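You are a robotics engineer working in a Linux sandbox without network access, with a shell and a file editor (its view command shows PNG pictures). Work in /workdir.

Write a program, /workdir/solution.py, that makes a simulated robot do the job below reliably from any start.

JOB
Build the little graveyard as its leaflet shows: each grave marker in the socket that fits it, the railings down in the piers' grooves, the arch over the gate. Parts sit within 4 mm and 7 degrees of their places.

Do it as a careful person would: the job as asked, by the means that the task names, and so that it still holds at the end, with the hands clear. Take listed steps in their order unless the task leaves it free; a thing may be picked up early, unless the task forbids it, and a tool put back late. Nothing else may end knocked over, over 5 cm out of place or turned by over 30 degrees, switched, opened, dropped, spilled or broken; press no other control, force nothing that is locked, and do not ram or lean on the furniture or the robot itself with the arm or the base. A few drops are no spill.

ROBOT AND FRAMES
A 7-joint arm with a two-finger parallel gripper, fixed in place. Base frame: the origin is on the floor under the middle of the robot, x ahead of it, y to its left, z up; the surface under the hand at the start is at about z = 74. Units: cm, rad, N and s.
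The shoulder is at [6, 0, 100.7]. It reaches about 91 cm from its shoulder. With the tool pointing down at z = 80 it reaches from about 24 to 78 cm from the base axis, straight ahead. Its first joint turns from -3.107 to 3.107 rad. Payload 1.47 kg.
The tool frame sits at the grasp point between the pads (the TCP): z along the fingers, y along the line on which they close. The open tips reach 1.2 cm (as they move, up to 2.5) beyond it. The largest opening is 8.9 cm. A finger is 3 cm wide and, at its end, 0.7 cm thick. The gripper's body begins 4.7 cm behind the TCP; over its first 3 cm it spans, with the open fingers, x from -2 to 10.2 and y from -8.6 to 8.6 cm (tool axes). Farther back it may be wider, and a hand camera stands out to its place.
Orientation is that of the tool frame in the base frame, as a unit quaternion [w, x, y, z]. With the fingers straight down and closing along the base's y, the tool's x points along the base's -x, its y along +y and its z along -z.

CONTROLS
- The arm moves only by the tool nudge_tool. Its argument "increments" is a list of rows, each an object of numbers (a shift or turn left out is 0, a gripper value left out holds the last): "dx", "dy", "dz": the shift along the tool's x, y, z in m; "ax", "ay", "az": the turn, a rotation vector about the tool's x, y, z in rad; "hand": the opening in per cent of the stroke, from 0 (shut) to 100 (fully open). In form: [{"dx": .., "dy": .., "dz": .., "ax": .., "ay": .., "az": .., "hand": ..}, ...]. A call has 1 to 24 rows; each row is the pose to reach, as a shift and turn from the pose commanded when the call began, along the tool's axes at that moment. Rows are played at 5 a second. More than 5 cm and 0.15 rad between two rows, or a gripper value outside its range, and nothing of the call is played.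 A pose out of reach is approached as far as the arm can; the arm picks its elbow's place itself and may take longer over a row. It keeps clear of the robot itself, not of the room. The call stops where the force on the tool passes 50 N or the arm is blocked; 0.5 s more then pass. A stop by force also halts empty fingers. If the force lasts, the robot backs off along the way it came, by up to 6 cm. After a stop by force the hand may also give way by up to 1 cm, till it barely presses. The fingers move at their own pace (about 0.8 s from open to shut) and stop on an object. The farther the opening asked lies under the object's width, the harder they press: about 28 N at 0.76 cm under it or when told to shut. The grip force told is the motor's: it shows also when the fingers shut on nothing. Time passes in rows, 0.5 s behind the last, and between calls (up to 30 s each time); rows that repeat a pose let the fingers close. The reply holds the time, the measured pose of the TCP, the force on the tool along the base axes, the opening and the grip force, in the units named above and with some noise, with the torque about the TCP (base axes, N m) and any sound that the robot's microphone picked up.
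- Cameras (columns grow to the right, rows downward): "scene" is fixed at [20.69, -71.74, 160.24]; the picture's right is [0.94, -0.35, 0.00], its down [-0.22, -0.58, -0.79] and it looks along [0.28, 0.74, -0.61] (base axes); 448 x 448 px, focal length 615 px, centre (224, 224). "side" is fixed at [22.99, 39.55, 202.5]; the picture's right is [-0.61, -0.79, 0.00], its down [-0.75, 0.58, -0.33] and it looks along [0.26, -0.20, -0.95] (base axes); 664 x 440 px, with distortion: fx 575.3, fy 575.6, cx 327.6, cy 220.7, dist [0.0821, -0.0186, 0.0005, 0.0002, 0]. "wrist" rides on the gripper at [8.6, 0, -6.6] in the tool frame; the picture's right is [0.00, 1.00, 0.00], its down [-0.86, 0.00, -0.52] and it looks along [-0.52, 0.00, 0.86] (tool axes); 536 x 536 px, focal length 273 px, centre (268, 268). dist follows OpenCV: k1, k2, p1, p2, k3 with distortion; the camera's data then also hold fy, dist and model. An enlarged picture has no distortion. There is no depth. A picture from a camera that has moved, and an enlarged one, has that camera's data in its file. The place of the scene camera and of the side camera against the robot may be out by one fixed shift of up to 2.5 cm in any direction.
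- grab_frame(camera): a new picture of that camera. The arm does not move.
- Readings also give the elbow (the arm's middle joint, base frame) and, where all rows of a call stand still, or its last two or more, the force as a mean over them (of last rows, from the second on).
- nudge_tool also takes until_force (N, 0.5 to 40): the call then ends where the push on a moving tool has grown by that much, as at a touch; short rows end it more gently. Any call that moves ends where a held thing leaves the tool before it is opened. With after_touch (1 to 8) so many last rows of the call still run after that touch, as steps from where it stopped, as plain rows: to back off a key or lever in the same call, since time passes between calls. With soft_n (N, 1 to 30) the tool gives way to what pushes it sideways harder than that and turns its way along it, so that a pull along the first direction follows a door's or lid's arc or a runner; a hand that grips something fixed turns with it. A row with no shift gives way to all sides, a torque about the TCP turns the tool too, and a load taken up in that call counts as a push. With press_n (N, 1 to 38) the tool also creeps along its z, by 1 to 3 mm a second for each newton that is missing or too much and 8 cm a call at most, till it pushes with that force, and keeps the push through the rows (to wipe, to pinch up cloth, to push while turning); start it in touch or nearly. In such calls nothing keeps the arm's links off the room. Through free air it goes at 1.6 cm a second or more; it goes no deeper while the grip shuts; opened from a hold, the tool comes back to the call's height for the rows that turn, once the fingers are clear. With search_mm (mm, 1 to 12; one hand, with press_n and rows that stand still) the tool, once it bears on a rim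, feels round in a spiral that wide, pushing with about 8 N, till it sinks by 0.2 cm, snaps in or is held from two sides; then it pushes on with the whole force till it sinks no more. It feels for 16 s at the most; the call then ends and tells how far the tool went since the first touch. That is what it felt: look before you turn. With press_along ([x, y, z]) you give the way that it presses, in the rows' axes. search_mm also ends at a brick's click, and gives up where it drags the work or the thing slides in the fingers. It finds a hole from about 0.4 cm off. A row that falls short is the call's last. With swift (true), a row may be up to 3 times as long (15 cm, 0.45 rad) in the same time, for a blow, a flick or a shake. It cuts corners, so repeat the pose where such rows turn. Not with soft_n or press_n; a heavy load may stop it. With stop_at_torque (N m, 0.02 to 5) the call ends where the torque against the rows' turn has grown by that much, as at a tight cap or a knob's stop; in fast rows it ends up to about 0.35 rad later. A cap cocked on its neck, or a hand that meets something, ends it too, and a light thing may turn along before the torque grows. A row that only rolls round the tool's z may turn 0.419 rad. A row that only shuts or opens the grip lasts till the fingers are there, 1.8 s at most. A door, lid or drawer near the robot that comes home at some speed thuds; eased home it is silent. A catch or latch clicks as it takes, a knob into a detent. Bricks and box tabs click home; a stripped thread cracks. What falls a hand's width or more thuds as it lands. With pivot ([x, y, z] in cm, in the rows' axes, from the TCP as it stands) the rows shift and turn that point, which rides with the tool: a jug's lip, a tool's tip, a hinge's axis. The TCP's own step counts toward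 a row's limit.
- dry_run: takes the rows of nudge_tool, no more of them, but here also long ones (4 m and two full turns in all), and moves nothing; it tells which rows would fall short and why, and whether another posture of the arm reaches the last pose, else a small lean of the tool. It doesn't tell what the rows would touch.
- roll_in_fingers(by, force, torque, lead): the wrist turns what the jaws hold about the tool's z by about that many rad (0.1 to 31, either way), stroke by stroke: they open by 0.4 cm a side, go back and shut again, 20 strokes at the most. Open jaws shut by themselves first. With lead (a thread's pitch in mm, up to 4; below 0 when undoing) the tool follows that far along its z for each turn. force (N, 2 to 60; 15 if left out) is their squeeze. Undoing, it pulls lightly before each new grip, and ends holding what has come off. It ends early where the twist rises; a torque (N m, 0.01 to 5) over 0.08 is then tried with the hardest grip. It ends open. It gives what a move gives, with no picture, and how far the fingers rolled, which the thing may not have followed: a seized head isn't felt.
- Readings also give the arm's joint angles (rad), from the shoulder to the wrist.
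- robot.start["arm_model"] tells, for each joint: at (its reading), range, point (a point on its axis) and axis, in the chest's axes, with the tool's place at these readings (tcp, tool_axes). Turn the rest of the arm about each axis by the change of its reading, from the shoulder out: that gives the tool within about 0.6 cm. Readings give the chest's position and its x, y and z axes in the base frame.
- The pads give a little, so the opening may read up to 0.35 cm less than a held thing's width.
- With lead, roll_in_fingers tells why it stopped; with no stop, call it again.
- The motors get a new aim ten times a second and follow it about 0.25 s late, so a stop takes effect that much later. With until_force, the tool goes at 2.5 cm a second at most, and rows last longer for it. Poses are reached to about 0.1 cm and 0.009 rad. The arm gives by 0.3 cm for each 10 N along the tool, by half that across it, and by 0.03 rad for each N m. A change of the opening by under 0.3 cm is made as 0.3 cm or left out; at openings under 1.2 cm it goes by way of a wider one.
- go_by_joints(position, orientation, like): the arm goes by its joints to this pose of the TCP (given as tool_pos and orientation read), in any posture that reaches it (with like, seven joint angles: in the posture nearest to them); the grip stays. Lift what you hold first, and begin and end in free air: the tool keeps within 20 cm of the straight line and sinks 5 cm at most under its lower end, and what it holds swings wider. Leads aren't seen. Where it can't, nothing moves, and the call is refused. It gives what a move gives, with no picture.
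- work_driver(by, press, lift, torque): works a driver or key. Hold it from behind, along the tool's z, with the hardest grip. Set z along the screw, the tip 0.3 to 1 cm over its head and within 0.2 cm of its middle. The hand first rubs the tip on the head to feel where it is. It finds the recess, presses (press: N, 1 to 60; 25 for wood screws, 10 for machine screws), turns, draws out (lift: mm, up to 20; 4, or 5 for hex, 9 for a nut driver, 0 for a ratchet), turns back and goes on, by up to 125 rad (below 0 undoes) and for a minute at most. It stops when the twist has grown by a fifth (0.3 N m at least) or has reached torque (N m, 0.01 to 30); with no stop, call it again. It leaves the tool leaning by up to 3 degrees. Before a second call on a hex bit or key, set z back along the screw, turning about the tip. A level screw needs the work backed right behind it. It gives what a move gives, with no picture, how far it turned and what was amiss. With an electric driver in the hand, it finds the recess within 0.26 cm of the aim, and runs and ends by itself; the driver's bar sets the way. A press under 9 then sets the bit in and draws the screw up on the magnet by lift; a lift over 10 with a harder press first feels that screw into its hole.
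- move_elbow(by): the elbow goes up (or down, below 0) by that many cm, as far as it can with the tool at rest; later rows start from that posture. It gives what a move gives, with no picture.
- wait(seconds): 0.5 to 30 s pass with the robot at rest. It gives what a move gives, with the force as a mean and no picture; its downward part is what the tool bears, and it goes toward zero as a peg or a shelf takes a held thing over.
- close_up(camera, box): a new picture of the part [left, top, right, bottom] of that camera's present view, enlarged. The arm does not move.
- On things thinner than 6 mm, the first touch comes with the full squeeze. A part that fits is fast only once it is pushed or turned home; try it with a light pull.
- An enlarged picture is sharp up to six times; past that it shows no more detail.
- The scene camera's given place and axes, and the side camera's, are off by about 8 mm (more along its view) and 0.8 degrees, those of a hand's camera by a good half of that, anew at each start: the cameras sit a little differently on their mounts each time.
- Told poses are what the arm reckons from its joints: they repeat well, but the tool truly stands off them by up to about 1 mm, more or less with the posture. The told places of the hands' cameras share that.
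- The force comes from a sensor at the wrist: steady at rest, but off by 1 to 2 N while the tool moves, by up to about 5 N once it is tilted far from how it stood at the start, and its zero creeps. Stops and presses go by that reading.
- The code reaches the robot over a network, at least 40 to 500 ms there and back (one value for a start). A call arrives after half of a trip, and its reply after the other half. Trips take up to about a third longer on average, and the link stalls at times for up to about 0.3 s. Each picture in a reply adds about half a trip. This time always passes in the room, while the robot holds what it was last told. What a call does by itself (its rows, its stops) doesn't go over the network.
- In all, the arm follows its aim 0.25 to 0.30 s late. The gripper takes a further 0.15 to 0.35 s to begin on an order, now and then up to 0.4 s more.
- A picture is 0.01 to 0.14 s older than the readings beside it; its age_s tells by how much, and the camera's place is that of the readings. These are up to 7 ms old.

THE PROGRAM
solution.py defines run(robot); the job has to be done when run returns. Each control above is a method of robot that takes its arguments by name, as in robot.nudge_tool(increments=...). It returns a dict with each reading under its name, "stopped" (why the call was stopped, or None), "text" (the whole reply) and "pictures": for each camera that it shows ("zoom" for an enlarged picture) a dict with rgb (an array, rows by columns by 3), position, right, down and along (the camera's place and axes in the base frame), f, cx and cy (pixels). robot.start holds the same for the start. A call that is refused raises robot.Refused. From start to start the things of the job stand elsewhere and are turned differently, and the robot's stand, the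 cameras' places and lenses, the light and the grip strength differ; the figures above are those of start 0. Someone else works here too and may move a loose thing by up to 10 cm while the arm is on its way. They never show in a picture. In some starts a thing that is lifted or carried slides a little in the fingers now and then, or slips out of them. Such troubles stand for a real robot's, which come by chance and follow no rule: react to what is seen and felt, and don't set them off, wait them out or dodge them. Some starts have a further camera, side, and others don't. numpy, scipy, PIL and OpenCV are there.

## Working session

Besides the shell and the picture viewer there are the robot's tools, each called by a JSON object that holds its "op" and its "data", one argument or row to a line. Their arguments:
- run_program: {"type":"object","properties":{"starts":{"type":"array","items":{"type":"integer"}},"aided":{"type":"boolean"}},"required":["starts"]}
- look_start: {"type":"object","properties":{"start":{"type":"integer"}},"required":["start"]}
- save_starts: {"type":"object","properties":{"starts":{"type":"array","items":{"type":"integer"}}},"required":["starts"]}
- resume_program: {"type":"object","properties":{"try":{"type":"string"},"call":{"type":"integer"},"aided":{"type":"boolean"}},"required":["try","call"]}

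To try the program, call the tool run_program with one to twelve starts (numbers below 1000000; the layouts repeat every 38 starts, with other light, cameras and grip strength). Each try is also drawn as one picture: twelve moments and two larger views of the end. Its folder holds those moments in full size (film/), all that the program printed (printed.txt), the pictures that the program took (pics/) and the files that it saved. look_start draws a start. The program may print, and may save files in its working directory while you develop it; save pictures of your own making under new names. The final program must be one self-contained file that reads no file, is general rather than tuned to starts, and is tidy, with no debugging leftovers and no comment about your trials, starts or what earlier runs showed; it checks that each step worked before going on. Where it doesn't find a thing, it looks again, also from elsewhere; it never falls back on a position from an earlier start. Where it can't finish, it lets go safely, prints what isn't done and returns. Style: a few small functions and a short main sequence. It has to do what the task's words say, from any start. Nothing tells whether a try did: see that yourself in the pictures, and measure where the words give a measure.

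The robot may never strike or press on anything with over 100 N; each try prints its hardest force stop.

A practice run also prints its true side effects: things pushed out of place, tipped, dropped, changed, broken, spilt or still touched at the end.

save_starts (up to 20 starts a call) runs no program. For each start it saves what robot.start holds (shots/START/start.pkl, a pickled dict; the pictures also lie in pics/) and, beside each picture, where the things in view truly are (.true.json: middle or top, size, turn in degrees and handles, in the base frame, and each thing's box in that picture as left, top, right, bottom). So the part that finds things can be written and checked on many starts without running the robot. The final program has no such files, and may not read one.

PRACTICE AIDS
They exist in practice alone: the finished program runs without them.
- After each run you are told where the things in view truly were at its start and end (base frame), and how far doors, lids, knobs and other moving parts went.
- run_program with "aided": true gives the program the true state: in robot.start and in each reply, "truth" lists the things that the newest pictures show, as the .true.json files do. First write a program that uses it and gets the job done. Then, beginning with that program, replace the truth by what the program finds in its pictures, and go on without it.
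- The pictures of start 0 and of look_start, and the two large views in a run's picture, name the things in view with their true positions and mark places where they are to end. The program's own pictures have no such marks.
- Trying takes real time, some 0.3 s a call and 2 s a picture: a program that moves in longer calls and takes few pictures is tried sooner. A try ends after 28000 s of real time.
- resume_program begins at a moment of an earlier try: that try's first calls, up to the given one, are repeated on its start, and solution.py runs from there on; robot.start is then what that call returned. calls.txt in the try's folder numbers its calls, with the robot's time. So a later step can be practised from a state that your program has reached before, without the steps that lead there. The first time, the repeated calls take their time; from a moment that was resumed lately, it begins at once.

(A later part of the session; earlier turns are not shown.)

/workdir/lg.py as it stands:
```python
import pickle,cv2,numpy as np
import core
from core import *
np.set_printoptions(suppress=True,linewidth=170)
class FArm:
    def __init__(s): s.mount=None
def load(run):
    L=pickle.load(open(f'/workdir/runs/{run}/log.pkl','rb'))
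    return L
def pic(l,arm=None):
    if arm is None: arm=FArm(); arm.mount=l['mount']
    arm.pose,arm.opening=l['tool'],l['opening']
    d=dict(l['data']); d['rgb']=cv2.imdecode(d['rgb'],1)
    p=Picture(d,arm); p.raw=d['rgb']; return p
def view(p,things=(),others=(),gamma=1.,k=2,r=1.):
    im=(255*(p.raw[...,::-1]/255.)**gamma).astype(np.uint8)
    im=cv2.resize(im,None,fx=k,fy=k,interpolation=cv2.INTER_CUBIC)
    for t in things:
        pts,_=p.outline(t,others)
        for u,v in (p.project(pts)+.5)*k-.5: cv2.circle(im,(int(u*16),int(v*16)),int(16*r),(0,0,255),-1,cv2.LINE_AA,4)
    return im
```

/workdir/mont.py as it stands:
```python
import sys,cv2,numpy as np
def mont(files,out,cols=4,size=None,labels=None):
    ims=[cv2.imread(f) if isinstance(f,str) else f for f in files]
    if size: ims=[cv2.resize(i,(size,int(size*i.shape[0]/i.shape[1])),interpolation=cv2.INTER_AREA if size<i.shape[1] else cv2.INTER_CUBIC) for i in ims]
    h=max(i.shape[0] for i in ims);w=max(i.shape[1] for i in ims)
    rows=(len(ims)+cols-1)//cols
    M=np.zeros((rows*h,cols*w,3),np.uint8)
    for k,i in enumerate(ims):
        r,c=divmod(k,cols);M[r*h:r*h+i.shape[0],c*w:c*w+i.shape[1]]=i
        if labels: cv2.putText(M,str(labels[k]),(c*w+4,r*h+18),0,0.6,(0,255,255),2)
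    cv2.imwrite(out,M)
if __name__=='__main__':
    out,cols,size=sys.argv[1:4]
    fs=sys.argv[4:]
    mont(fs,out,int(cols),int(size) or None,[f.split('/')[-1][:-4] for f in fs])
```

{"op": "run_program", "data": {
  "starts": [20,21,22,23,24,25,26,27,28,29,30,31],
  "aided": true
}}

```text
start 20: the program ran to its end; ended at 358 s after 169 calls; force stops 0; side effects: none; picture: runs/015_start20/film.png
truly, at the start (base frame, cm): short corner pier middle [51.3, 17.5, 79.0], turned -90.0 degrees; tall gate pier middle [60.8, 25.5, 80.3], turned 0.0 degrees; tall gate pier middle [60.3, -21.5, 80.3], turned -90.0 degrees; short corner pier middle [51.8, 25.0, 79.0], turned 0.0 degrees; fence railing middle [69.3, 18.5, 77.4], turned -90.0 degrees; fence railing middle [69.3, 6.5, 77.4], turned -90.0 degrees; graveyard gate middle [69.3, -4.5, 78.6], turned -90.0 degrees; gate arch middle [71.9, -14.0, 78.0], turned 25.0 degrees; round headstone middle [64.2, -26.1, 78.3], turned 10.0 degrees; pointed obelisk middle [60.9, 13.4, 79.8], turned 149.0 degrees; grave cross middle [38.6, 4.6, 78.1], turned -34.0 degrees; graveyard ground middle [55.8, -3.0, 76.2], turned -90.0 degrees; little graveyard board middle [61.8, -3.0, 75.0], turned -90.0 degrees
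truly, at the end (base frame, cm): short corner pier middle [51.3, 17.5, 79.0], turned -90.0 degrees; tall gate pier middle [52.9, 6.2, 82.5], turned -68.0 degrees; tall gate pier middle [60.3, -21.5, 80.3], turned -90.0 degrees; short corner pier middle [51.8, 25.0, 79.0], turned 0.0 degrees; fence railing middle [69.3, 18.5, 77.4], turned -90.0 degrees; fence railing middle [69.3, 6.5, 77.4], turned -90.0 degrees; graveyard gate middle [69.3, -4.5, 78.6], turned -90.0 degrees; gate arch middle [71.9, -14.0, 78.0], turned 25.0 degrees; round headstone middle [60.5, -14.4, 77.7], turned -43.0 degrees; pointed obelisk middle [59.6, 19.1, 76.7], turned -43.0 degrees; grave cross middle [52.8, -5.9, 81.2], turned -70.0 degrees; graveyard ground middle [55.8, -3.0, 76.2], turned -90.0 degrees; little graveyard board middle [61.8, -3.0, 75.0], turned -90.0 degrees; little graveyard leaflet middle [89.7, -5.0, 87.3], turned -89.0 degrees
survey:11/0; CRO; OBE; HEA; TAL; DROPPED at call 89; tall pier [52.9, 6.2, 82.5] 0; headstone [60.5, -14.4, 77.7] 90; obelisk [59.6, 19.1, 76.7] 108; cross [52.8, -5.9, 81.2] 0 [323s]

start 21: the program ran to its end; ended at 673 s after 310 calls; force stops 0; side effects: none; picture: runs/015_start21/film.png
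truly, at the start (base frame, cm): short corner pier middle [51.3, 27.5, 79.0], turned -90.0 degrees; tall gate pier middle [60.8, 35.5, 80.3], turned 0.0 degrees; tall gate pier middle [60.3, -11.5, 80.3], turned -90.0 degrees; short corner pier middle [51.8, 35.0, 79.0], turned 0.0 degrees; fence railing middle [69.3, 28.5, 77.4], turned -90.0 degrees; fence railing middle [69.3, 16.5, 77.4], turned -90.0 degrees; graveyard gate middle [69.3, 5.5, 78.6], turned -90.0 degrees; gate arch middle [69.3, -10.6, 78.0], turned 135.0 degrees; round headstone middle [69.9, -23.9, 78.3], turned 119.0 degrees; pointed obelisk middle [61.2, 29.0, 79.8], turned -54.0 degrees; grave cross middle [36.7, 6.5, 78.1], turned -109.0 degrees; graveyard ground middle [55.8, 7.0, 76.2], turned -90.0 degrees; little graveyard board middle [61.8, 7.0, 75.0], turned -90.0 degrees
truly, at the end (base frame, cm): short corner pier middle [50.6, -4.2, 79.6], turned -90.0 degrees; tall gate pier middle [50.6, 10.6, 81.0], turned -90.0 degrees; tall gate pier middle [50.6, 3.4, 81.0], turned -90.0 degrees; short corner pier middle [50.6, 18.2, 79.6], turned -90.0 degrees; fence railing middle [60.3, 21.9, 78.7], turned -89.0 degrees; fence railing middle [69.1, 16.2, 76.1], turned -90.0 degrees; graveyard gate middle [45.7, 7.5, 76.1], turned -90.0 degrees; gate arch middle [53.4, 3.8, 80.6], turned 100.0 degrees; round headstone middle [60.0, 14.8, 78.9], turned 90.0 degrees; pointed obelisk middle [60.0, 7.0, 80.4], turned -90.0 degrees; grave cross middle [60.0, -0.8, 79.6], turned -90.0 degrees; graveyard ground middle [55.8, 7.0, 76.2], turned -90.0 degrees; little graveyard board middle [61.8, 7.0, 75.0], turned -90.0 degrees; little graveyard leaflet middle [89.4, 4.0, 87.3], turned -91.0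 degrees; tea towel middle [54.8, -40.3, 76.0], its own corners [[54.1, -53.5, 74.1], [60.7, -42.1, 74.2], [49.1, -29.8, 74.1], [52.1, -48.7, 75.9]], 23% lying open
survey:11/0; CRO; OBE; rim1.5; rim1.5; rim1.6; HEA; TAL; TAL; SHO; SHO; RAI; RAI; GAT; ARC; DROPPED at call 237; railing [60.3, 21.9, 78.7] 31; railing [69.1, 16.2, 76.1] 90; gate [45.7, 7.5, 76.1] 122; arch [53.4, 3.8, 80.6] 29 [450s]

start 22: the program ran to its end; ended at 653 s after 284 calls; force stops 0; side effects: none; picture: runs/015_start22/film.png
truly, at the start (base frame, cm): short corner pier middle [51.3, 7.5, 79.0], turned -90.0 degrees; tall gate pier middle [60.8, 15.5, 80.3], turned 0.0 degrees; tall gate pier middle [60.3, -31.5, 80.3], turned -90.0 degrees; short corner pier middle [51.8, 15.0, 79.0], turned 0.0 degrees; fence railing middle [69.3, 8.5, 77.4], turned -90.0 degrees; fence railing middle [69.3, -3.5, 77.4], turned -90.0 degrees; graveyard gate middle [69.3, -14.5, 78.6], turned -90.0 degrees; gate arch middle [68.2, -34.6, 78.0], turned 23.0 degrees; round headstone middle [59.9, -35.1, 78.3], turned -157.0 degrees; pointed obelisk middle [76.4, -0.8, 79.8], turned -91.0 degrees; grave cross middle [54.8, -39.6, 79.0], turned 159.0 degrees; graveyard ground middle [55.8, -13.0, 76.2], turned -90.0 degrees; little graveyard board middle [61.8, -13.0, 75.0], turned -90.0 degrees
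truly, at the end (base frame, cm): short corner pier middle [50.7, -24.2, 79.6], turned 90.0 degrees; tall gate pier middle [50.7, -9.4, 81.0], turned -90.0 degrees; tall gate pier middle [50.7, -16.6, 81.0], turned -90.0 degrees; short corner pier middle [50.7, -1.8, 79.6], turned -90.0 degrees; fence railing middle [69.7, 10.1, 76.1], turned -89.0 degrees; fence railing middle [52.7, -17.5, 79.4], turned -112.0 degrees; graveyard gate middle [64.9, -14.3, 76.9], turned -99.0 degrees; gate arch middle [65.3, -32.2, 78.0], turned 29.0 degrees; round headstone middle [60.0, -5.2, 78.9], turned -90.0 degrees; pointed obelisk middle [60.0, -13.0, 80.4], turned -90.0 degrees; grave cross middle [60.0, -20.8, 79.6], turned 90.0 degrees; graveyard ground middle [55.8, -13.0, 76.2], turned -90.0 degrees; little graveyard board middle [61.8, -13.0, 75.0], turned -90.0 degrees; tea towel middle [54.8, -60.3, 76.0], its own corners [[54.2, -73.5, 74.1], [60.8, -62.1, 74.2], [49.1, -49.8, 74.1], [52.1, -68.7, 75.9]], 23% lying open; little graveyard leaflet middle [89.7, -14.6, 87.3], turned -88.0 degrees
survey:11/0; CRO; OBE; HEA; TAL; TAL; SHO; SHO; RAI; RAI; GAT; ARC; DROPPED at call 212; railing [69.7, 10.1, 76.1] 89; railing [52.7, -17.5, 79.4] 25; gate [64.9, -14.3, 76.9] 64; arch [65.3, -32.2, 78.0] 0 [452s]

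start 23: the program ran to its end; ended at 478 s after 223 calls; force stops 0; side effects: none; picture: runs/015_start23/film.png
truly, at the start (base frame, cm): short corner pier middle [51.3, 27.5, 79.0], turned -90.0 degrees; tall gate pier middle [60.8, 35.5, 80.3], turned 0.0 degrees; tall gate pier middle [60.3, -11.5, 80.3], turned -90.0 degrees; short corner pier middle [51.8, 35.0, 79.0], turned 0.0 degrees; fence railing middle [69.3, 28.5, 77.4], turned -90.0 degrees; fence railing middle [69.3, 16.5, 77.4], turned -90.0 degrees; graveyard gate middle [69.3, 5.5, 78.6], turned -90.0 degrees; gate arch middle [73.8, -6.8, 78.0], turned -110.0 degrees; round headstone middle [74.6, -18.8, 78.3], turned 169.0 degrees; pointed obelisk middle [74.9, 21.8, 79.8], turned 54.0 degrees; grave cross middle [40.8, 10.4, 78.1], turned 116.0 degrees; graveyard ground middle [55.8, 7.0, 76.2], turned -90.0 degrees; little graveyard board middle [61.8, 7.0, 75.0], turned -90.0 degrees; tea towel middle [54.8, -40.3, 76.0], its own corners [[54.1, -53.6, 74.1], [60.7, -42.1, 74.2], [49.1, -29.8, 74.1], [52.0, -48.8, 75.9]], 23% lying open
truly, at the end (base frame, cm): short corner pier middle [51.0, 6.3, 81.2], turned -89.0 degrees; tall gate pier middle [65.5, 27.3, 75.9], turned -152.0 degrees; tall gate pier middle [57.1, -17.9, 75.9], turned 166.0 degrees; short corner pier middle [51.0, 24.0, 79.0], turned -59.0 degrees; fence railing middle [69.3, 28.5, 77.4], turned -90.0 degrees; fence railing middle [69.3, 16.5, 77.4], turned -90.0 degrees; graveyard gate middle [69.3, 5.5, 78.6], turned -90.0 degrees; gate arch middle [73.8, -6.8, 78.0], turned -110.0 degrees; round headstone middle [60.0, 14.8, 78.9], turned 90.0 degrees; pointed obelisk middle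 [60.0, 7.0, 80.4], turned 30.0 degrees; grave cross middle [60.0, -0.8, 79.6], turned 90.0 degrees; graveyard ground middle [55.8, 7.0, 76.2], turned -90.0 degrees; little graveyard board middle [61.8, 7.0, 75.0], turned -90.0 degrees; little graveyard leaflet middle [89.2, 4.7, 87.3], turned -93.0 degrees
survey:11/0; CRO; OBE; HEA; TAL; TAL; SHO; SHO; DROPPED at call 153; short pier [51.0, 6.3, 81.2] 0; tall pier [65.5, 27.3, 75.9] 90; tall pier [57.1, -17.9, 75.9] 90; short pier [51.0, 24.0, 79.0] 0 [370s]

start 24: the program ran to its end; ended at 579 s after 263 calls; force stops 0; side effects: none; picture: runs/015_start24/film.png
truly, at the start (base frame, cm): short corner pier middle [51.3, 17.5, 79.0], turned -90.0 degrees; tall gate pier middle [60.8, 25.5, 80.3], turned 0.0 degrees; tall gate pier middle [60.3, -21.5, 80.3], turned -90.0 degrees; short corner pier middle [51.8, 25.0, 79.0], turned 0.0 degrees; fence railing middle [69.3, 18.5, 77.4], turned -90.0 degrees; fence railing middle [69.3, 6.5, 77.4], turned -90.0 degrees; graveyard gate middle [69.3, -4.5, 78.6], turned -90.0 degrees; gate arch middle [74.5, -15.6, 78.0], turned 100.0 degrees; round headstone middle [69.3, -28.9, 78.3], turned -65.0 degrees; pointed obelisk middle [60.3, 16.5, 79.8], turned -60.0 degrees; grave cross middle [50.9, -33.9, 79.0], turned 179.0 degrees
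truly, at the end (base frame, cm): short corner pier middle [50.6, -14.2, 79.6], turned -90.0 degrees; tall gate pier middle [50.6, 0.6, 81.0], turned -90.0 degrees; tall gate pier middle [50.6, -6.6, 81.0], turned -90.0 degrees; short corner pier middle [50.6, 8.2, 79.6], turned -89.0 degrees; fence railing middle [59.7, 20.0, 75.8], turned 89.0 degrees; fence railing middle [55.4, -3.4, 77.3], turned -88.0 degrees; graveyard gate middle [71.4, -9.2, 76.3], turned -150.0 degrees; gate arch middle [74.5, -15.6, 78.0], turned 100.0 degrees; round headstone middle [60.0, 4.8, 78.9], turned -91.0 degrees; pointed obelisk middle [60.0, -2.9, 80.4], turned -90.0 degrees; grave cross middle [50.9, -33.9, 79.0], turned -179.0 degrees; little graveyard board middle [61.8, -3.0, 75.0], turned -90.0 degrees; graveyard ground middle [55.8, -3.0, 76.2], turned -90.0 degrees; little graveyard leaflet middle [89.7, 8.8, 87.3], turned -89.0 degrees; tea towel middle [54.8, -50.3, 76.0], its own corners [[54.2, -63.5, 74.1], [60.8, -52.1, 74.2], [49.1, -39.8, 74.1], [52.1, -58.7, 75.9]], 23% lying open
survey:11/0; OBE; CRO; a move was stopped: stopped in row 12: the held thing left the tool; the commanded pose is now the measured on; HEA; TAL; TAL; SHO; SHO; RAI; RAI; GAT; DROPPED at call 203; railing [59.7, 20.0, 75.8] 91; railing [55.4, -3.4, 77.3] 90; gate [71.4, -9.2, 76.3] 71 [415s]

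start 25: the program ran to its end; ended at 289 s after 131 calls; force stops 0; side effects: none; picture: runs/015_start25/film.png
truly, at the start (base frame, cm): short corner pier middle [51.3, 17.5, 79.0], turned -90.0 degrees; tall gate pier middle [60.8, 25.5, 80.3], turned 0.0 degrees; tall gate pier middle [60.3, -21.5, 80.3], turned -90.0 degrees; short corner pier middle [51.8, 25.0, 79.0], turned 0.0 degrees; fence railing middle [69.3, 18.5, 77.4], turned -90.0 degrees; fence railing middle [69.3, 6.5, 77.4], turned -90.0 degrees; graveyard gate middle [69.3, -4.5, 78.6], turned -90.0 degrees; gate arch middle [73.2, -22.2, 78.0], turned -119.0 degrees; round headstone middle [66.4, -29.4, 78.3], turned -159.0 degrees; pointed obelisk middle [73.1, 2.1, 79.8], turned 16.0 degrees; grave cross middle [55.3, -21.7, 79.0], turned 136.0 degrees; graveyard ground middle [55.8, -3.0, 76.2], turned -90.0 degrees; little graveyard board middle [61.8, -3.0, 75.0], turned -90.0 degrees
truly, at the end (base frame, cm): short corner pier middle [51.3, 17.5, 79.0], turned -90.0 degrees; tall gate pier middle [52.2, 22.1, 75.9], turned -95.0 degrees; tall gate pier middle [60.3, -21.5, 80.3], turned -90.0 degrees; short corner pier middle [51.8, 25.0, 79.0], turned 0.0 degrees; fence railing middle [69.3, 18.5, 77.4], turned -90.0 degrees; fence railing middle [69.3, 6.5, 77.4], turned -90.0 degrees; graveyard gate middle [69.3, -4.5, 78.6], turned -90.0 degrees; gate arch middle [73.2, -22.2, 78.0], turned -119.0 degrees; round headstone middle [65.3, -34.4, 75.5], turned 127.0 degrees; pointed obelisk middle [73.0, 2.4, 79.8], turned 20.0 degrees; grave cross middle [55.3, -21.9, 79.0], turned 132.0 degrees; tea towel middle [54.8, -50.3, 76.0], its own corners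 [[54.2, -63.5, 74.1], [60.8, -52.1, 74.2], [49.1, -39.8, 74.1], [52.1, -58.7, 75.9]], 23% lying open; graveyard ground middle [55.8, -3.0, 76.2], turned -90.0 degrees; little graveyard board middle [61.8, -3.0, 75.0], turned -90.0 degrees
survey:11/0; CRO; OBE; HEA; TAL; DROPPED at call 85; tall pier [52.2, 22.1, 75.9] 90; headstone [65.3, -34.4, 75.5] 90 [299s]

start 26: the program ran to its end; ended at 455 s after 210 calls; force stops 0; side effects: none; picture: runs/015_start26/film.png
truly, at the start (base frame, cm): short corner pier middle [51.3, -2.5, 79.0], turned -90.0 degrees; tall gate pier middle [60.8, 5.5, 80.3], turned 0.0 degrees; tall gate pier middle [60.3, -41.5, 80.3], turned -90.0 degrees; short corner pier middle [51.8, 5.0, 79.0], turned 0.0 degrees; fence railing middle [69.3, -1.5, 77.4], turned -90.0 degrees; fence railing middle [69.3, -13.5, 77.4], turned -90.0 degrees; graveyard gate middle [69.3, -24.5, 78.6], turned -90.0 degrees; gate arch middle [69.0, -32.9, 78.0], turned -127.0 degrees; round headstone middle [57.0, -46.3, 78.3], turned -103.0 degrees; pointed obelisk middle [60.3, -3.5, 79.8], turned -60.0 degrees; grave cross middle [48.0, -41.4, 79.0], turned 37.0 degrees; graveyard ground middle [55.8, -23.0, 76.2], turned -90.0 degrees
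truly, at the end (base frame, cm): short corner pier middle [41.5, -0.6, 75.0], turned 89.0 degrees; tall gate pier middle [53.5, -12.1, 82.5], turned -61.0 degrees; tall gate pier middle [59.5, -41.1, 81.5], turned -85.0 degrees; short corner pier middle [51.0, -6.0, 79.0], turned -60.0 degrees; fence railing middle [69.3, -1.5, 77.4], turned -90.0 degrees; fence railing middle [69.3, -13.5, 77.4], turned -90.0 degrees; graveyard gate middle [69.3, -24.5, 78.6], turned -90.0 degrees; gate arch middle [69.0, -32.9, 78.0], turned -127.0 degrees; round headstone middle [60.0, -15.2, 78.9], turned -90.0 degrees; pointed obelisk middle [60.1, -23.0, 80.4], turned -90.0 degrees; grave cross middle [60.0, -30.8, 79.6], turned 90.0 degrees; graveyard ground middle [55.8, -23.0, 76.2], turned -90.0 degrees; little graveyard board middle [61.8, -23.0, 75.0], turned -90.0 degrees
survey:11/0; OBE; CRO; HEA; TAL; TAL; SHO; SHO; DROPPED at call 138; short pier [41.5, -0.6, 75.0] 90; tall pier [53.5, -12.1, 82.5] 0; tall pier [59.5, -41.1, 81.5] 0; short pier [51.0, -6.0, 79.0] 0 [358s]

start 27: the program ran to its end; ended at 357 s after 154 calls; force stops 0; side effects: none; picture: runs/015_start27/film.png
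truly, at the start (base frame, cm): short corner pier middle [51.3, 7.5, 79.0], turned -90.0 degrees; tall gate pier middle [60.8, 15.5, 80.3], turned 0.0 degrees; tall gate pier middle [60.3, -31.5, 80.3], turned -90.0 degrees; short corner pier middle [51.8, 15.0, 79.0], turned 0.0 degrees; fence railing middle [69.3, 8.5, 77.4], turned -90.0 degrees; fence railing middle [69.3, -3.5, 77.4], turned -90.0 degrees; graveyard gate middle [69.3, -14.5, 78.6], turned -90.0 degrees; gate arch middle [71.8, -23.9, 78.0], turned -161.0 degrees; round headstone middle [62.2, -37.2, 78.3], turned -176.0 degrees; pointed obelisk middle [74.7, 0.5, 79.8], turned 151.0 degrees; grave cross middle [54.4, -37.9, 79.0], turned 149.0 degrees; graveyard ground middle [55.8, -13.0, 76.2], turned -90.0 degrees; little graveyard board middle [61.8, -13.0, 75.0], turned -90.0 degrees
truly, at the end (base frame, cm): short corner pier middle [51.3, 7.5, 79.0], turned -90.0 degrees; tall gate pier middle [53.4, -3.3, 82.5], turned -63.0 degrees; tall gate pier middle [60.3, -31.5, 80.3], turned -90.0 degrees; short corner pier middle [51.8, 15.0, 79.0], turned 0.0 degrees; fence railing middle [69.3, 8.5, 77.4], turned -90.0 degrees; fence railing middle [69.3, -3.5, 77.4], turned -90.0 degrees; graveyard gate middle [69.3, -14.5, 78.6], turned -90.0 degrees; gate arch middle [73.2, -23.3, 78.0], turned -163.0 degrees; round headstone middle [64.6, -26.9, 76.7], turned 155.0 degrees; pointed obelisk middle [74.7, 0.5, 79.8], turned 142.0 degrees; grave cross middle [52.5, -40.4, 75.6], turned 149.0 degrees; tea towel middle [54.8, -60.3, 76.0], its own corners [[54.2, -73.5, 74.1], [60.8, -62.1, 74.2], [49.1, -49.8, 74.1], [52.1, -68.7, 75.9]], 23% lying open; graveyard ground middle [55.8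, -13.0, 76.2], turned -90.0 degrees; little graveyard board middle [61.8, -13.0, 75.0], turned -90.0 degrees
survey:11/0; CRO; OBE; a move was stopped: stopped in row 8: the held thing left the tool; the commanded pose is now the measured one; HEA; TAL; DROPPED at call 87; tall pier [53.4, -3.3, 82.5] 0; arch [73.2, -23.3, 78.0] 0; headstone [64.6, -26.9, 76.7] 90; cross [52.5, -40.4, 75.6] 93 [316s]

start 28: the program ran to its end; ended at 609 s after 283 calls; force stops 0; side effects: none; picture: runs/015_start28/film.png
truly, at the start (base frame, cm): short corner pier middle [51.3, 12.5, 79.0], turned -90.0 degrees; tall gate pier middle [60.8, 20.5, 80.3], turned 0.0 degrees; tall gate pier middle [60.3, -26.5, 80.3], turned -90.0 degrees; short corner pier middle [51.8, 20.0, 79.0], turned 0.0 degrees; fence railing middle [69.3, 13.5, 77.4], turned -90.0 degrees; fence railing middle [69.3, 1.5, 77.4], turned -90.0 degrees; graveyard gate middle [69.3, -9.5, 78.6], turned -90.0 degrees; gate arch middle [68.5, -20.4, 78.0], turned 101.0 degrees; round headstone middle [73.2, -35.7, 78.3], turned 54.0 degrees; pointed obelisk middle [62.9, 13.7, 79.8], turned -68.0 degrees; grave cross middle [40.0, -10.4, 78.1], turned 72.0 degrees; graveyard ground middle [55.8, -8.0, 76.2], turned -90.0 degrees; little graveyard board middle [61.8, -8.0, 75.0], turned -90.0 degrees
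truly, at the end (base frame, cm): short corner pier middle [50.6, -19.2, 79.6], turned -90.0 degrees; tall gate pier middle [50.6, -4.4, 81.0], turned -90.0 degrees; tall gate pier middle [50.6, -11.6, 81.0], turned -90.0 degrees; short corner pier middle [50.6, 3.2, 79.6], turned -90.0 degrees; fence railing middle [68.8, 12.7, 78.4], turned -88.0 degrees; fence railing middle [66.3, 0.9, 76.7], turned -88.0 degrees; graveyard gate middle [51.7, -8.0, 80.2], turned -90.0 degrees; gate arch middle [68.6, -20.7, 78.0], turned 99.0 degrees; round headstone middle [60.0, -0.1, 78.9], turned 90.0 degrees; pointed obelisk middle [60.0, -8.0, 80.4], turned -90.0 degrees; grave cross middle [60.0, -15.8, 79.6], turned 91.0 degrees; graveyard ground middle [55.8, -8.0, 76.2], turned -90.0 degrees; little graveyard board middle [61.8, -8.0, 75.0], turned -90.0 degrees; little graveyard leaflet middle [88.8, -8.0, 87.3], turned -90.0 degrees
survey:11/0; CRO; OBE; HEA; TAL; rim1.5; TAL; SHO; SHO; RAI; RAI; GAT; ARC; DROPPED at call 222; railing [68.8, 12.7, 78.4] 0; railing [66.3, 0.9, 76.7] 75; gate [51.7, -8.0, 80.2] 18 [435s]

start 29: the program ran to its end; ended at 678 s after 303 calls; force stops 0; side effects: none; picture: runs/015_start29/film.png
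truly, at the start (base frame, cm): short corner pier middle [51.3, 7.5, 79.0], turned -90.0 degrees; tall gate pier middle [60.8, 15.5, 80.3], turned 0.0 degrees; tall gate pier middle [60.3, -31.5, 80.3], turned -90.0 degrees; short corner pier middle [51.8, 15.0, 79.0], turned 0.0 degrees; fence railing middle [69.3, 8.5, 77.4], turned -90.0 degrees; fence railing middle [69.3, -3.5, 77.4], turned -90.0 degrees; graveyard gate middle [69.3, -14.5, 78.6], turned -90.0 degrees; gate arch middle [70.2, -32.9, 78.0], turned -140.0 degrees; round headstone middle [70.9, -41.9, 78.3], turned -37.0 degrees; pointed obelisk middle [60.4, 3.6, 79.8], turned 103.0 degrees; grave cross middle [32.3, -30.0, 78.1], turned -34.0 degrees; graveyard ground middle [55.8, -13.0, 76.2], turned -90.0 degrees
truly, at the end (base frame, cm): short corner pier middle [50.6, -24.2, 79.6], turned 90.0 degrees; tall gate pier middle [50.7, -9.4, 81.0], turned -90.0 degrees; tall gate pier middle [50.6, -16.6, 81.0], turned -90.0 degrees; short corner pier middle [50.7, -1.8, 79.6], turned -90.0 degrees; fence railing middle [62.5, 4.6, 76.0], turned -94.0 degrees; fence railing middle [63.2, -9.3, 79.6], turned -92.0 degrees; graveyard gate middle [73.2, -7.8, 75.1], turned -12.0 degrees; gate arch middle [70.3, -31.9, 78.0], turned -133.0 degrees; round headstone middle [60.1, -5.2, 78.9], turned -90.0 degrees; pointed obelisk middle [60.0, -13.0, 80.4], turned 90.0 degrees; grave cross middle [60.1, -20.8, 79.6], turned -90.0 degrees; graveyard ground middle [55.8, -13.0, 76.2], turned -90.0 degrees; little graveyard board middle [61.8, -13.0, 75.0], turned -90.0 degrees; tea towel middle [54.8, -60.3, 76.0], its own corners [[54.2, -73.5, 74.1], [60.8, -62.1, 74.2], [49.1, -49.8, 74.1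], [52.1, -68.7, 75.9]], 23% lying open; little graveyard leaflet middle [90.1, -8.5, 87.3], turned -90.0 degrees
survey:11/0; CRO; OBE; rim1.5; HEA; TAL; TAL; SHO; rim1.5; SHO; rim1.4; RAI; RAI; GAT; ARC; DROPPED at call 234; railing [62.5, 4.6, 76.0] 70; railing [63.2, -9.3, 79.6] 0; gate [73.2, -7.8, 75.1] 90; arch [70.3, -31.9, 78.0] 0 [456s]

start 30: the program ran to its end; ended at 693 s after 295 calls; force stops 0; side effects: none; picture: runs/015_start30/film.png
truly, at the start (base frame, cm): short corner pier middle [51.3, 37.5, 79.0], turned -90.0 degrees; tall gate pier middle [60.8, 45.5, 80.3], turned 0.0 degrees; tall gate pier middle [60.3, -1.5, 80.3], turned -90.0 degrees; short corner pier middle [51.8, 45.0, 79.0], turned 0.0 degrees; fence railing middle [69.3, 38.5, 77.4], turned -90.0 degrees; fence railing middle [69.3, 26.5, 77.4], turned -90.0 degrees; graveyard gate middle [69.3, 15.5, 78.6], turned -90.0 degrees; gate arch middle [70.0, 7.5, 78.0], turned 179.0 degrees; round headstone middle [70.8, -10.5, 78.3], turned 95.0 degrees; pointed obelisk middle [60.3, 36.5, 79.8], turned -60.0 degrees; grave cross middle [40.5, 8.4, 78.1], turned 148.0 degrees; graveyard ground middle [55.8, 17.0, 76.2], turned -90.0 degrees; little graveyard board middle [61.8, 17.0, 75.0], turned -90.0 degrees
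truly, at the end (base frame, cm): short corner pier middle [50.6, 5.8, 79.6], turned -90.0 degrees; tall gate pier middle [50.6, 20.6, 81.0], turned 90.0 degrees; tall gate pier middle [50.6, 13.5, 81.0], turned -90.0 degrees; short corner pier middle [50.6, 28.3, 79.6], turned 90.0 degrees; fence railing middle [63.9, 35.6, 75.1], turned -91.0 degrees; fence railing middle [69.5, 27.9, 76.1], turned -86.0 degrees; graveyard gate middle [73.9, 15.4, 75.1], turned -90.0 degrees; gate arch middle [68.5, 8.3, 78.0], turned 170.0 degrees; round headstone middle [60.0, 24.9, 78.9], turned 91.0 degrees; pointed obelisk middle [60.0, 17.1, 80.4], turned -90.0 degrees; grave cross middle [60.0, 9.2, 79.6], turned 90.0 degrees; little graveyard board middle [61.8, 17.0, 75.0], turned -90.0 degrees; graveyard ground middle [55.8, 17.0, 76.2], turned -90.0 degrees; little graveyard leaflet middle [90.1, 20.0, 87.3], turned -90.0 degrees; tea towel middle [54.8, -30.3, 76.0], its own corners [[54.1, -43.5, 74.1], [60.7, -32.1, 74.2], [49.1, -19.8, 74.1], [52.0, -38.7, 75.9]], 23% lying open
survey:11/0; OBE; CRO; HEA; TAL; rim1.4; TAL; slide tall pier [-0.1  0.   0.8] [ 1.  2. -0.]; SHO; SHO; RAI; RAI; GAT; ARC; DROPPED at call 225; railing [63.9, 35.6, 75.1] 90; railing [69.5, 27.9, 76.1] 90; gate [73.9, 15.4, 75.1] 90; arch [68.5, 8.3, 78.0] 0 [455s]

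start 31: the program ran to its end; ended at 376 s after 178 calls; force stops 0; side effects: none; picture: runs/015_start31/film.png
truly, at the start (base frame, cm): short corner pier middle [51.3, 17.5, 79.0], turned -90.0 degrees; tall gate pier middle [60.8, 25.5, 80.3], turned 0.0 degrees; tall gate pier middle [60.3, -21.5, 80.3], turned -90.0 degrees; short corner pier middle [51.8, 25.0, 79.0], turned 0.0 degrees; fence railing middle [69.3, 18.5, 77.4], turned -90.0 degrees; fence railing middle [69.3, 6.5, 77.4], turned -90.0 degrees; graveyard gate middle [69.3, -4.5, 78.6], turned -90.0 degrees; gate arch middle [72.8, -17.1, 78.0], turned -144.0 degrees; round headstone middle [69.0, -33.0, 78.3], turned 97.0 degrees; pointed obelisk middle [58.2, 18.5, 79.8], turned 91.0 degrees; grave cross middle [49.3, -21.7, 79.0], turned -15.0 degrees; graveyard ground middle [55.8, -3.0, 76.2], turned -90.0 degrees; little graveyard board middle [61.8, -3.0, 75.0], turned -90.0 degrees
truly, at the end (base frame, cm): short corner pier middle [51.3, 17.5, 79.0], turned -90.0 degrees; tall gate pier middle [58.6, 19.7, 80.3], turned -20.0 degrees; tall gate pier middle [60.3, -21.5, 80.3], turned -90.0 degrees; short corner pier middle [51.8, 25.0, 79.0], turned 0.0 degrees; fence railing middle [69.3, 18.5, 77.4], turned -90.0 degrees; fence railing middle [69.3, 6.5, 77.4], turned -90.0 degrees; graveyard gate middle [69.3, -4.5, 78.6], turned -90.0 degrees; gate arch middle [72.8, -17.1, 78.0], turned -144.0 degrees; round headstone middle [60.9, -0.3, 80.5], turned 90.0 degrees; pointed obelisk middle [52.5, 13.0, 77.0], turned -25.0 degrees; grave cross middle [44.2, -20.0, 75.9], turned -15.0 degrees; graveyard ground middle [55.8, -3.0, 76.2], turned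 -90.0 degrees; tea towel middle [54.8, -50.3, 76.0], its own corners [[54.2, -63.5, 74.1], [60.8, -52.1, 74.2], [49.1, -39.8, 74.1], [52.1, -58.7, 75.9]], 23% lying open; little graveyard board middle [61.8, -3.0, 75.0], turned -90.0 degrees
survey:11/0; CRO; OBE; HEA; TAL; DROPPED at call 92; tall pier [58.6, 19.7, 80.3] 0; headstone [60.9, -0.3, 80.5] 0; obelisk [52.5, 13.0, 77.0] 75; cross [44.2, -20.0, 75.9] 86 [331s]
```

```bash
cd /workdir && cat > t17.py <<'E'
from lg import *
from mont import mont
import glob
ims=[];lab=[];D={}
for f in sorted(glob.glob('runs/015_*/log.pkl')):
    run=f.split('/')[1]; L=load(run)
    i=[i for i,l in enumerate(L) if l.get('final')][0]
    D[run]=L[i-8:]
    C=[l for l in L if 'close' in l]
    for l in C[2::4]:
        ims.append(pic(l).raw[...,::-1].copy()); lab.append(f"{run[-2:]} {l['close']['name'].split()[0 if 'pier' in l['close']['name'] else -1][:5]} {l['close']['tilt']}")
pickle.dump(D,open('/workdir/v/drops.pkl','wb'))
mont(ims,'v/a.png',7,230,lab)
E
python t17.py
```

```text
(no output)
```

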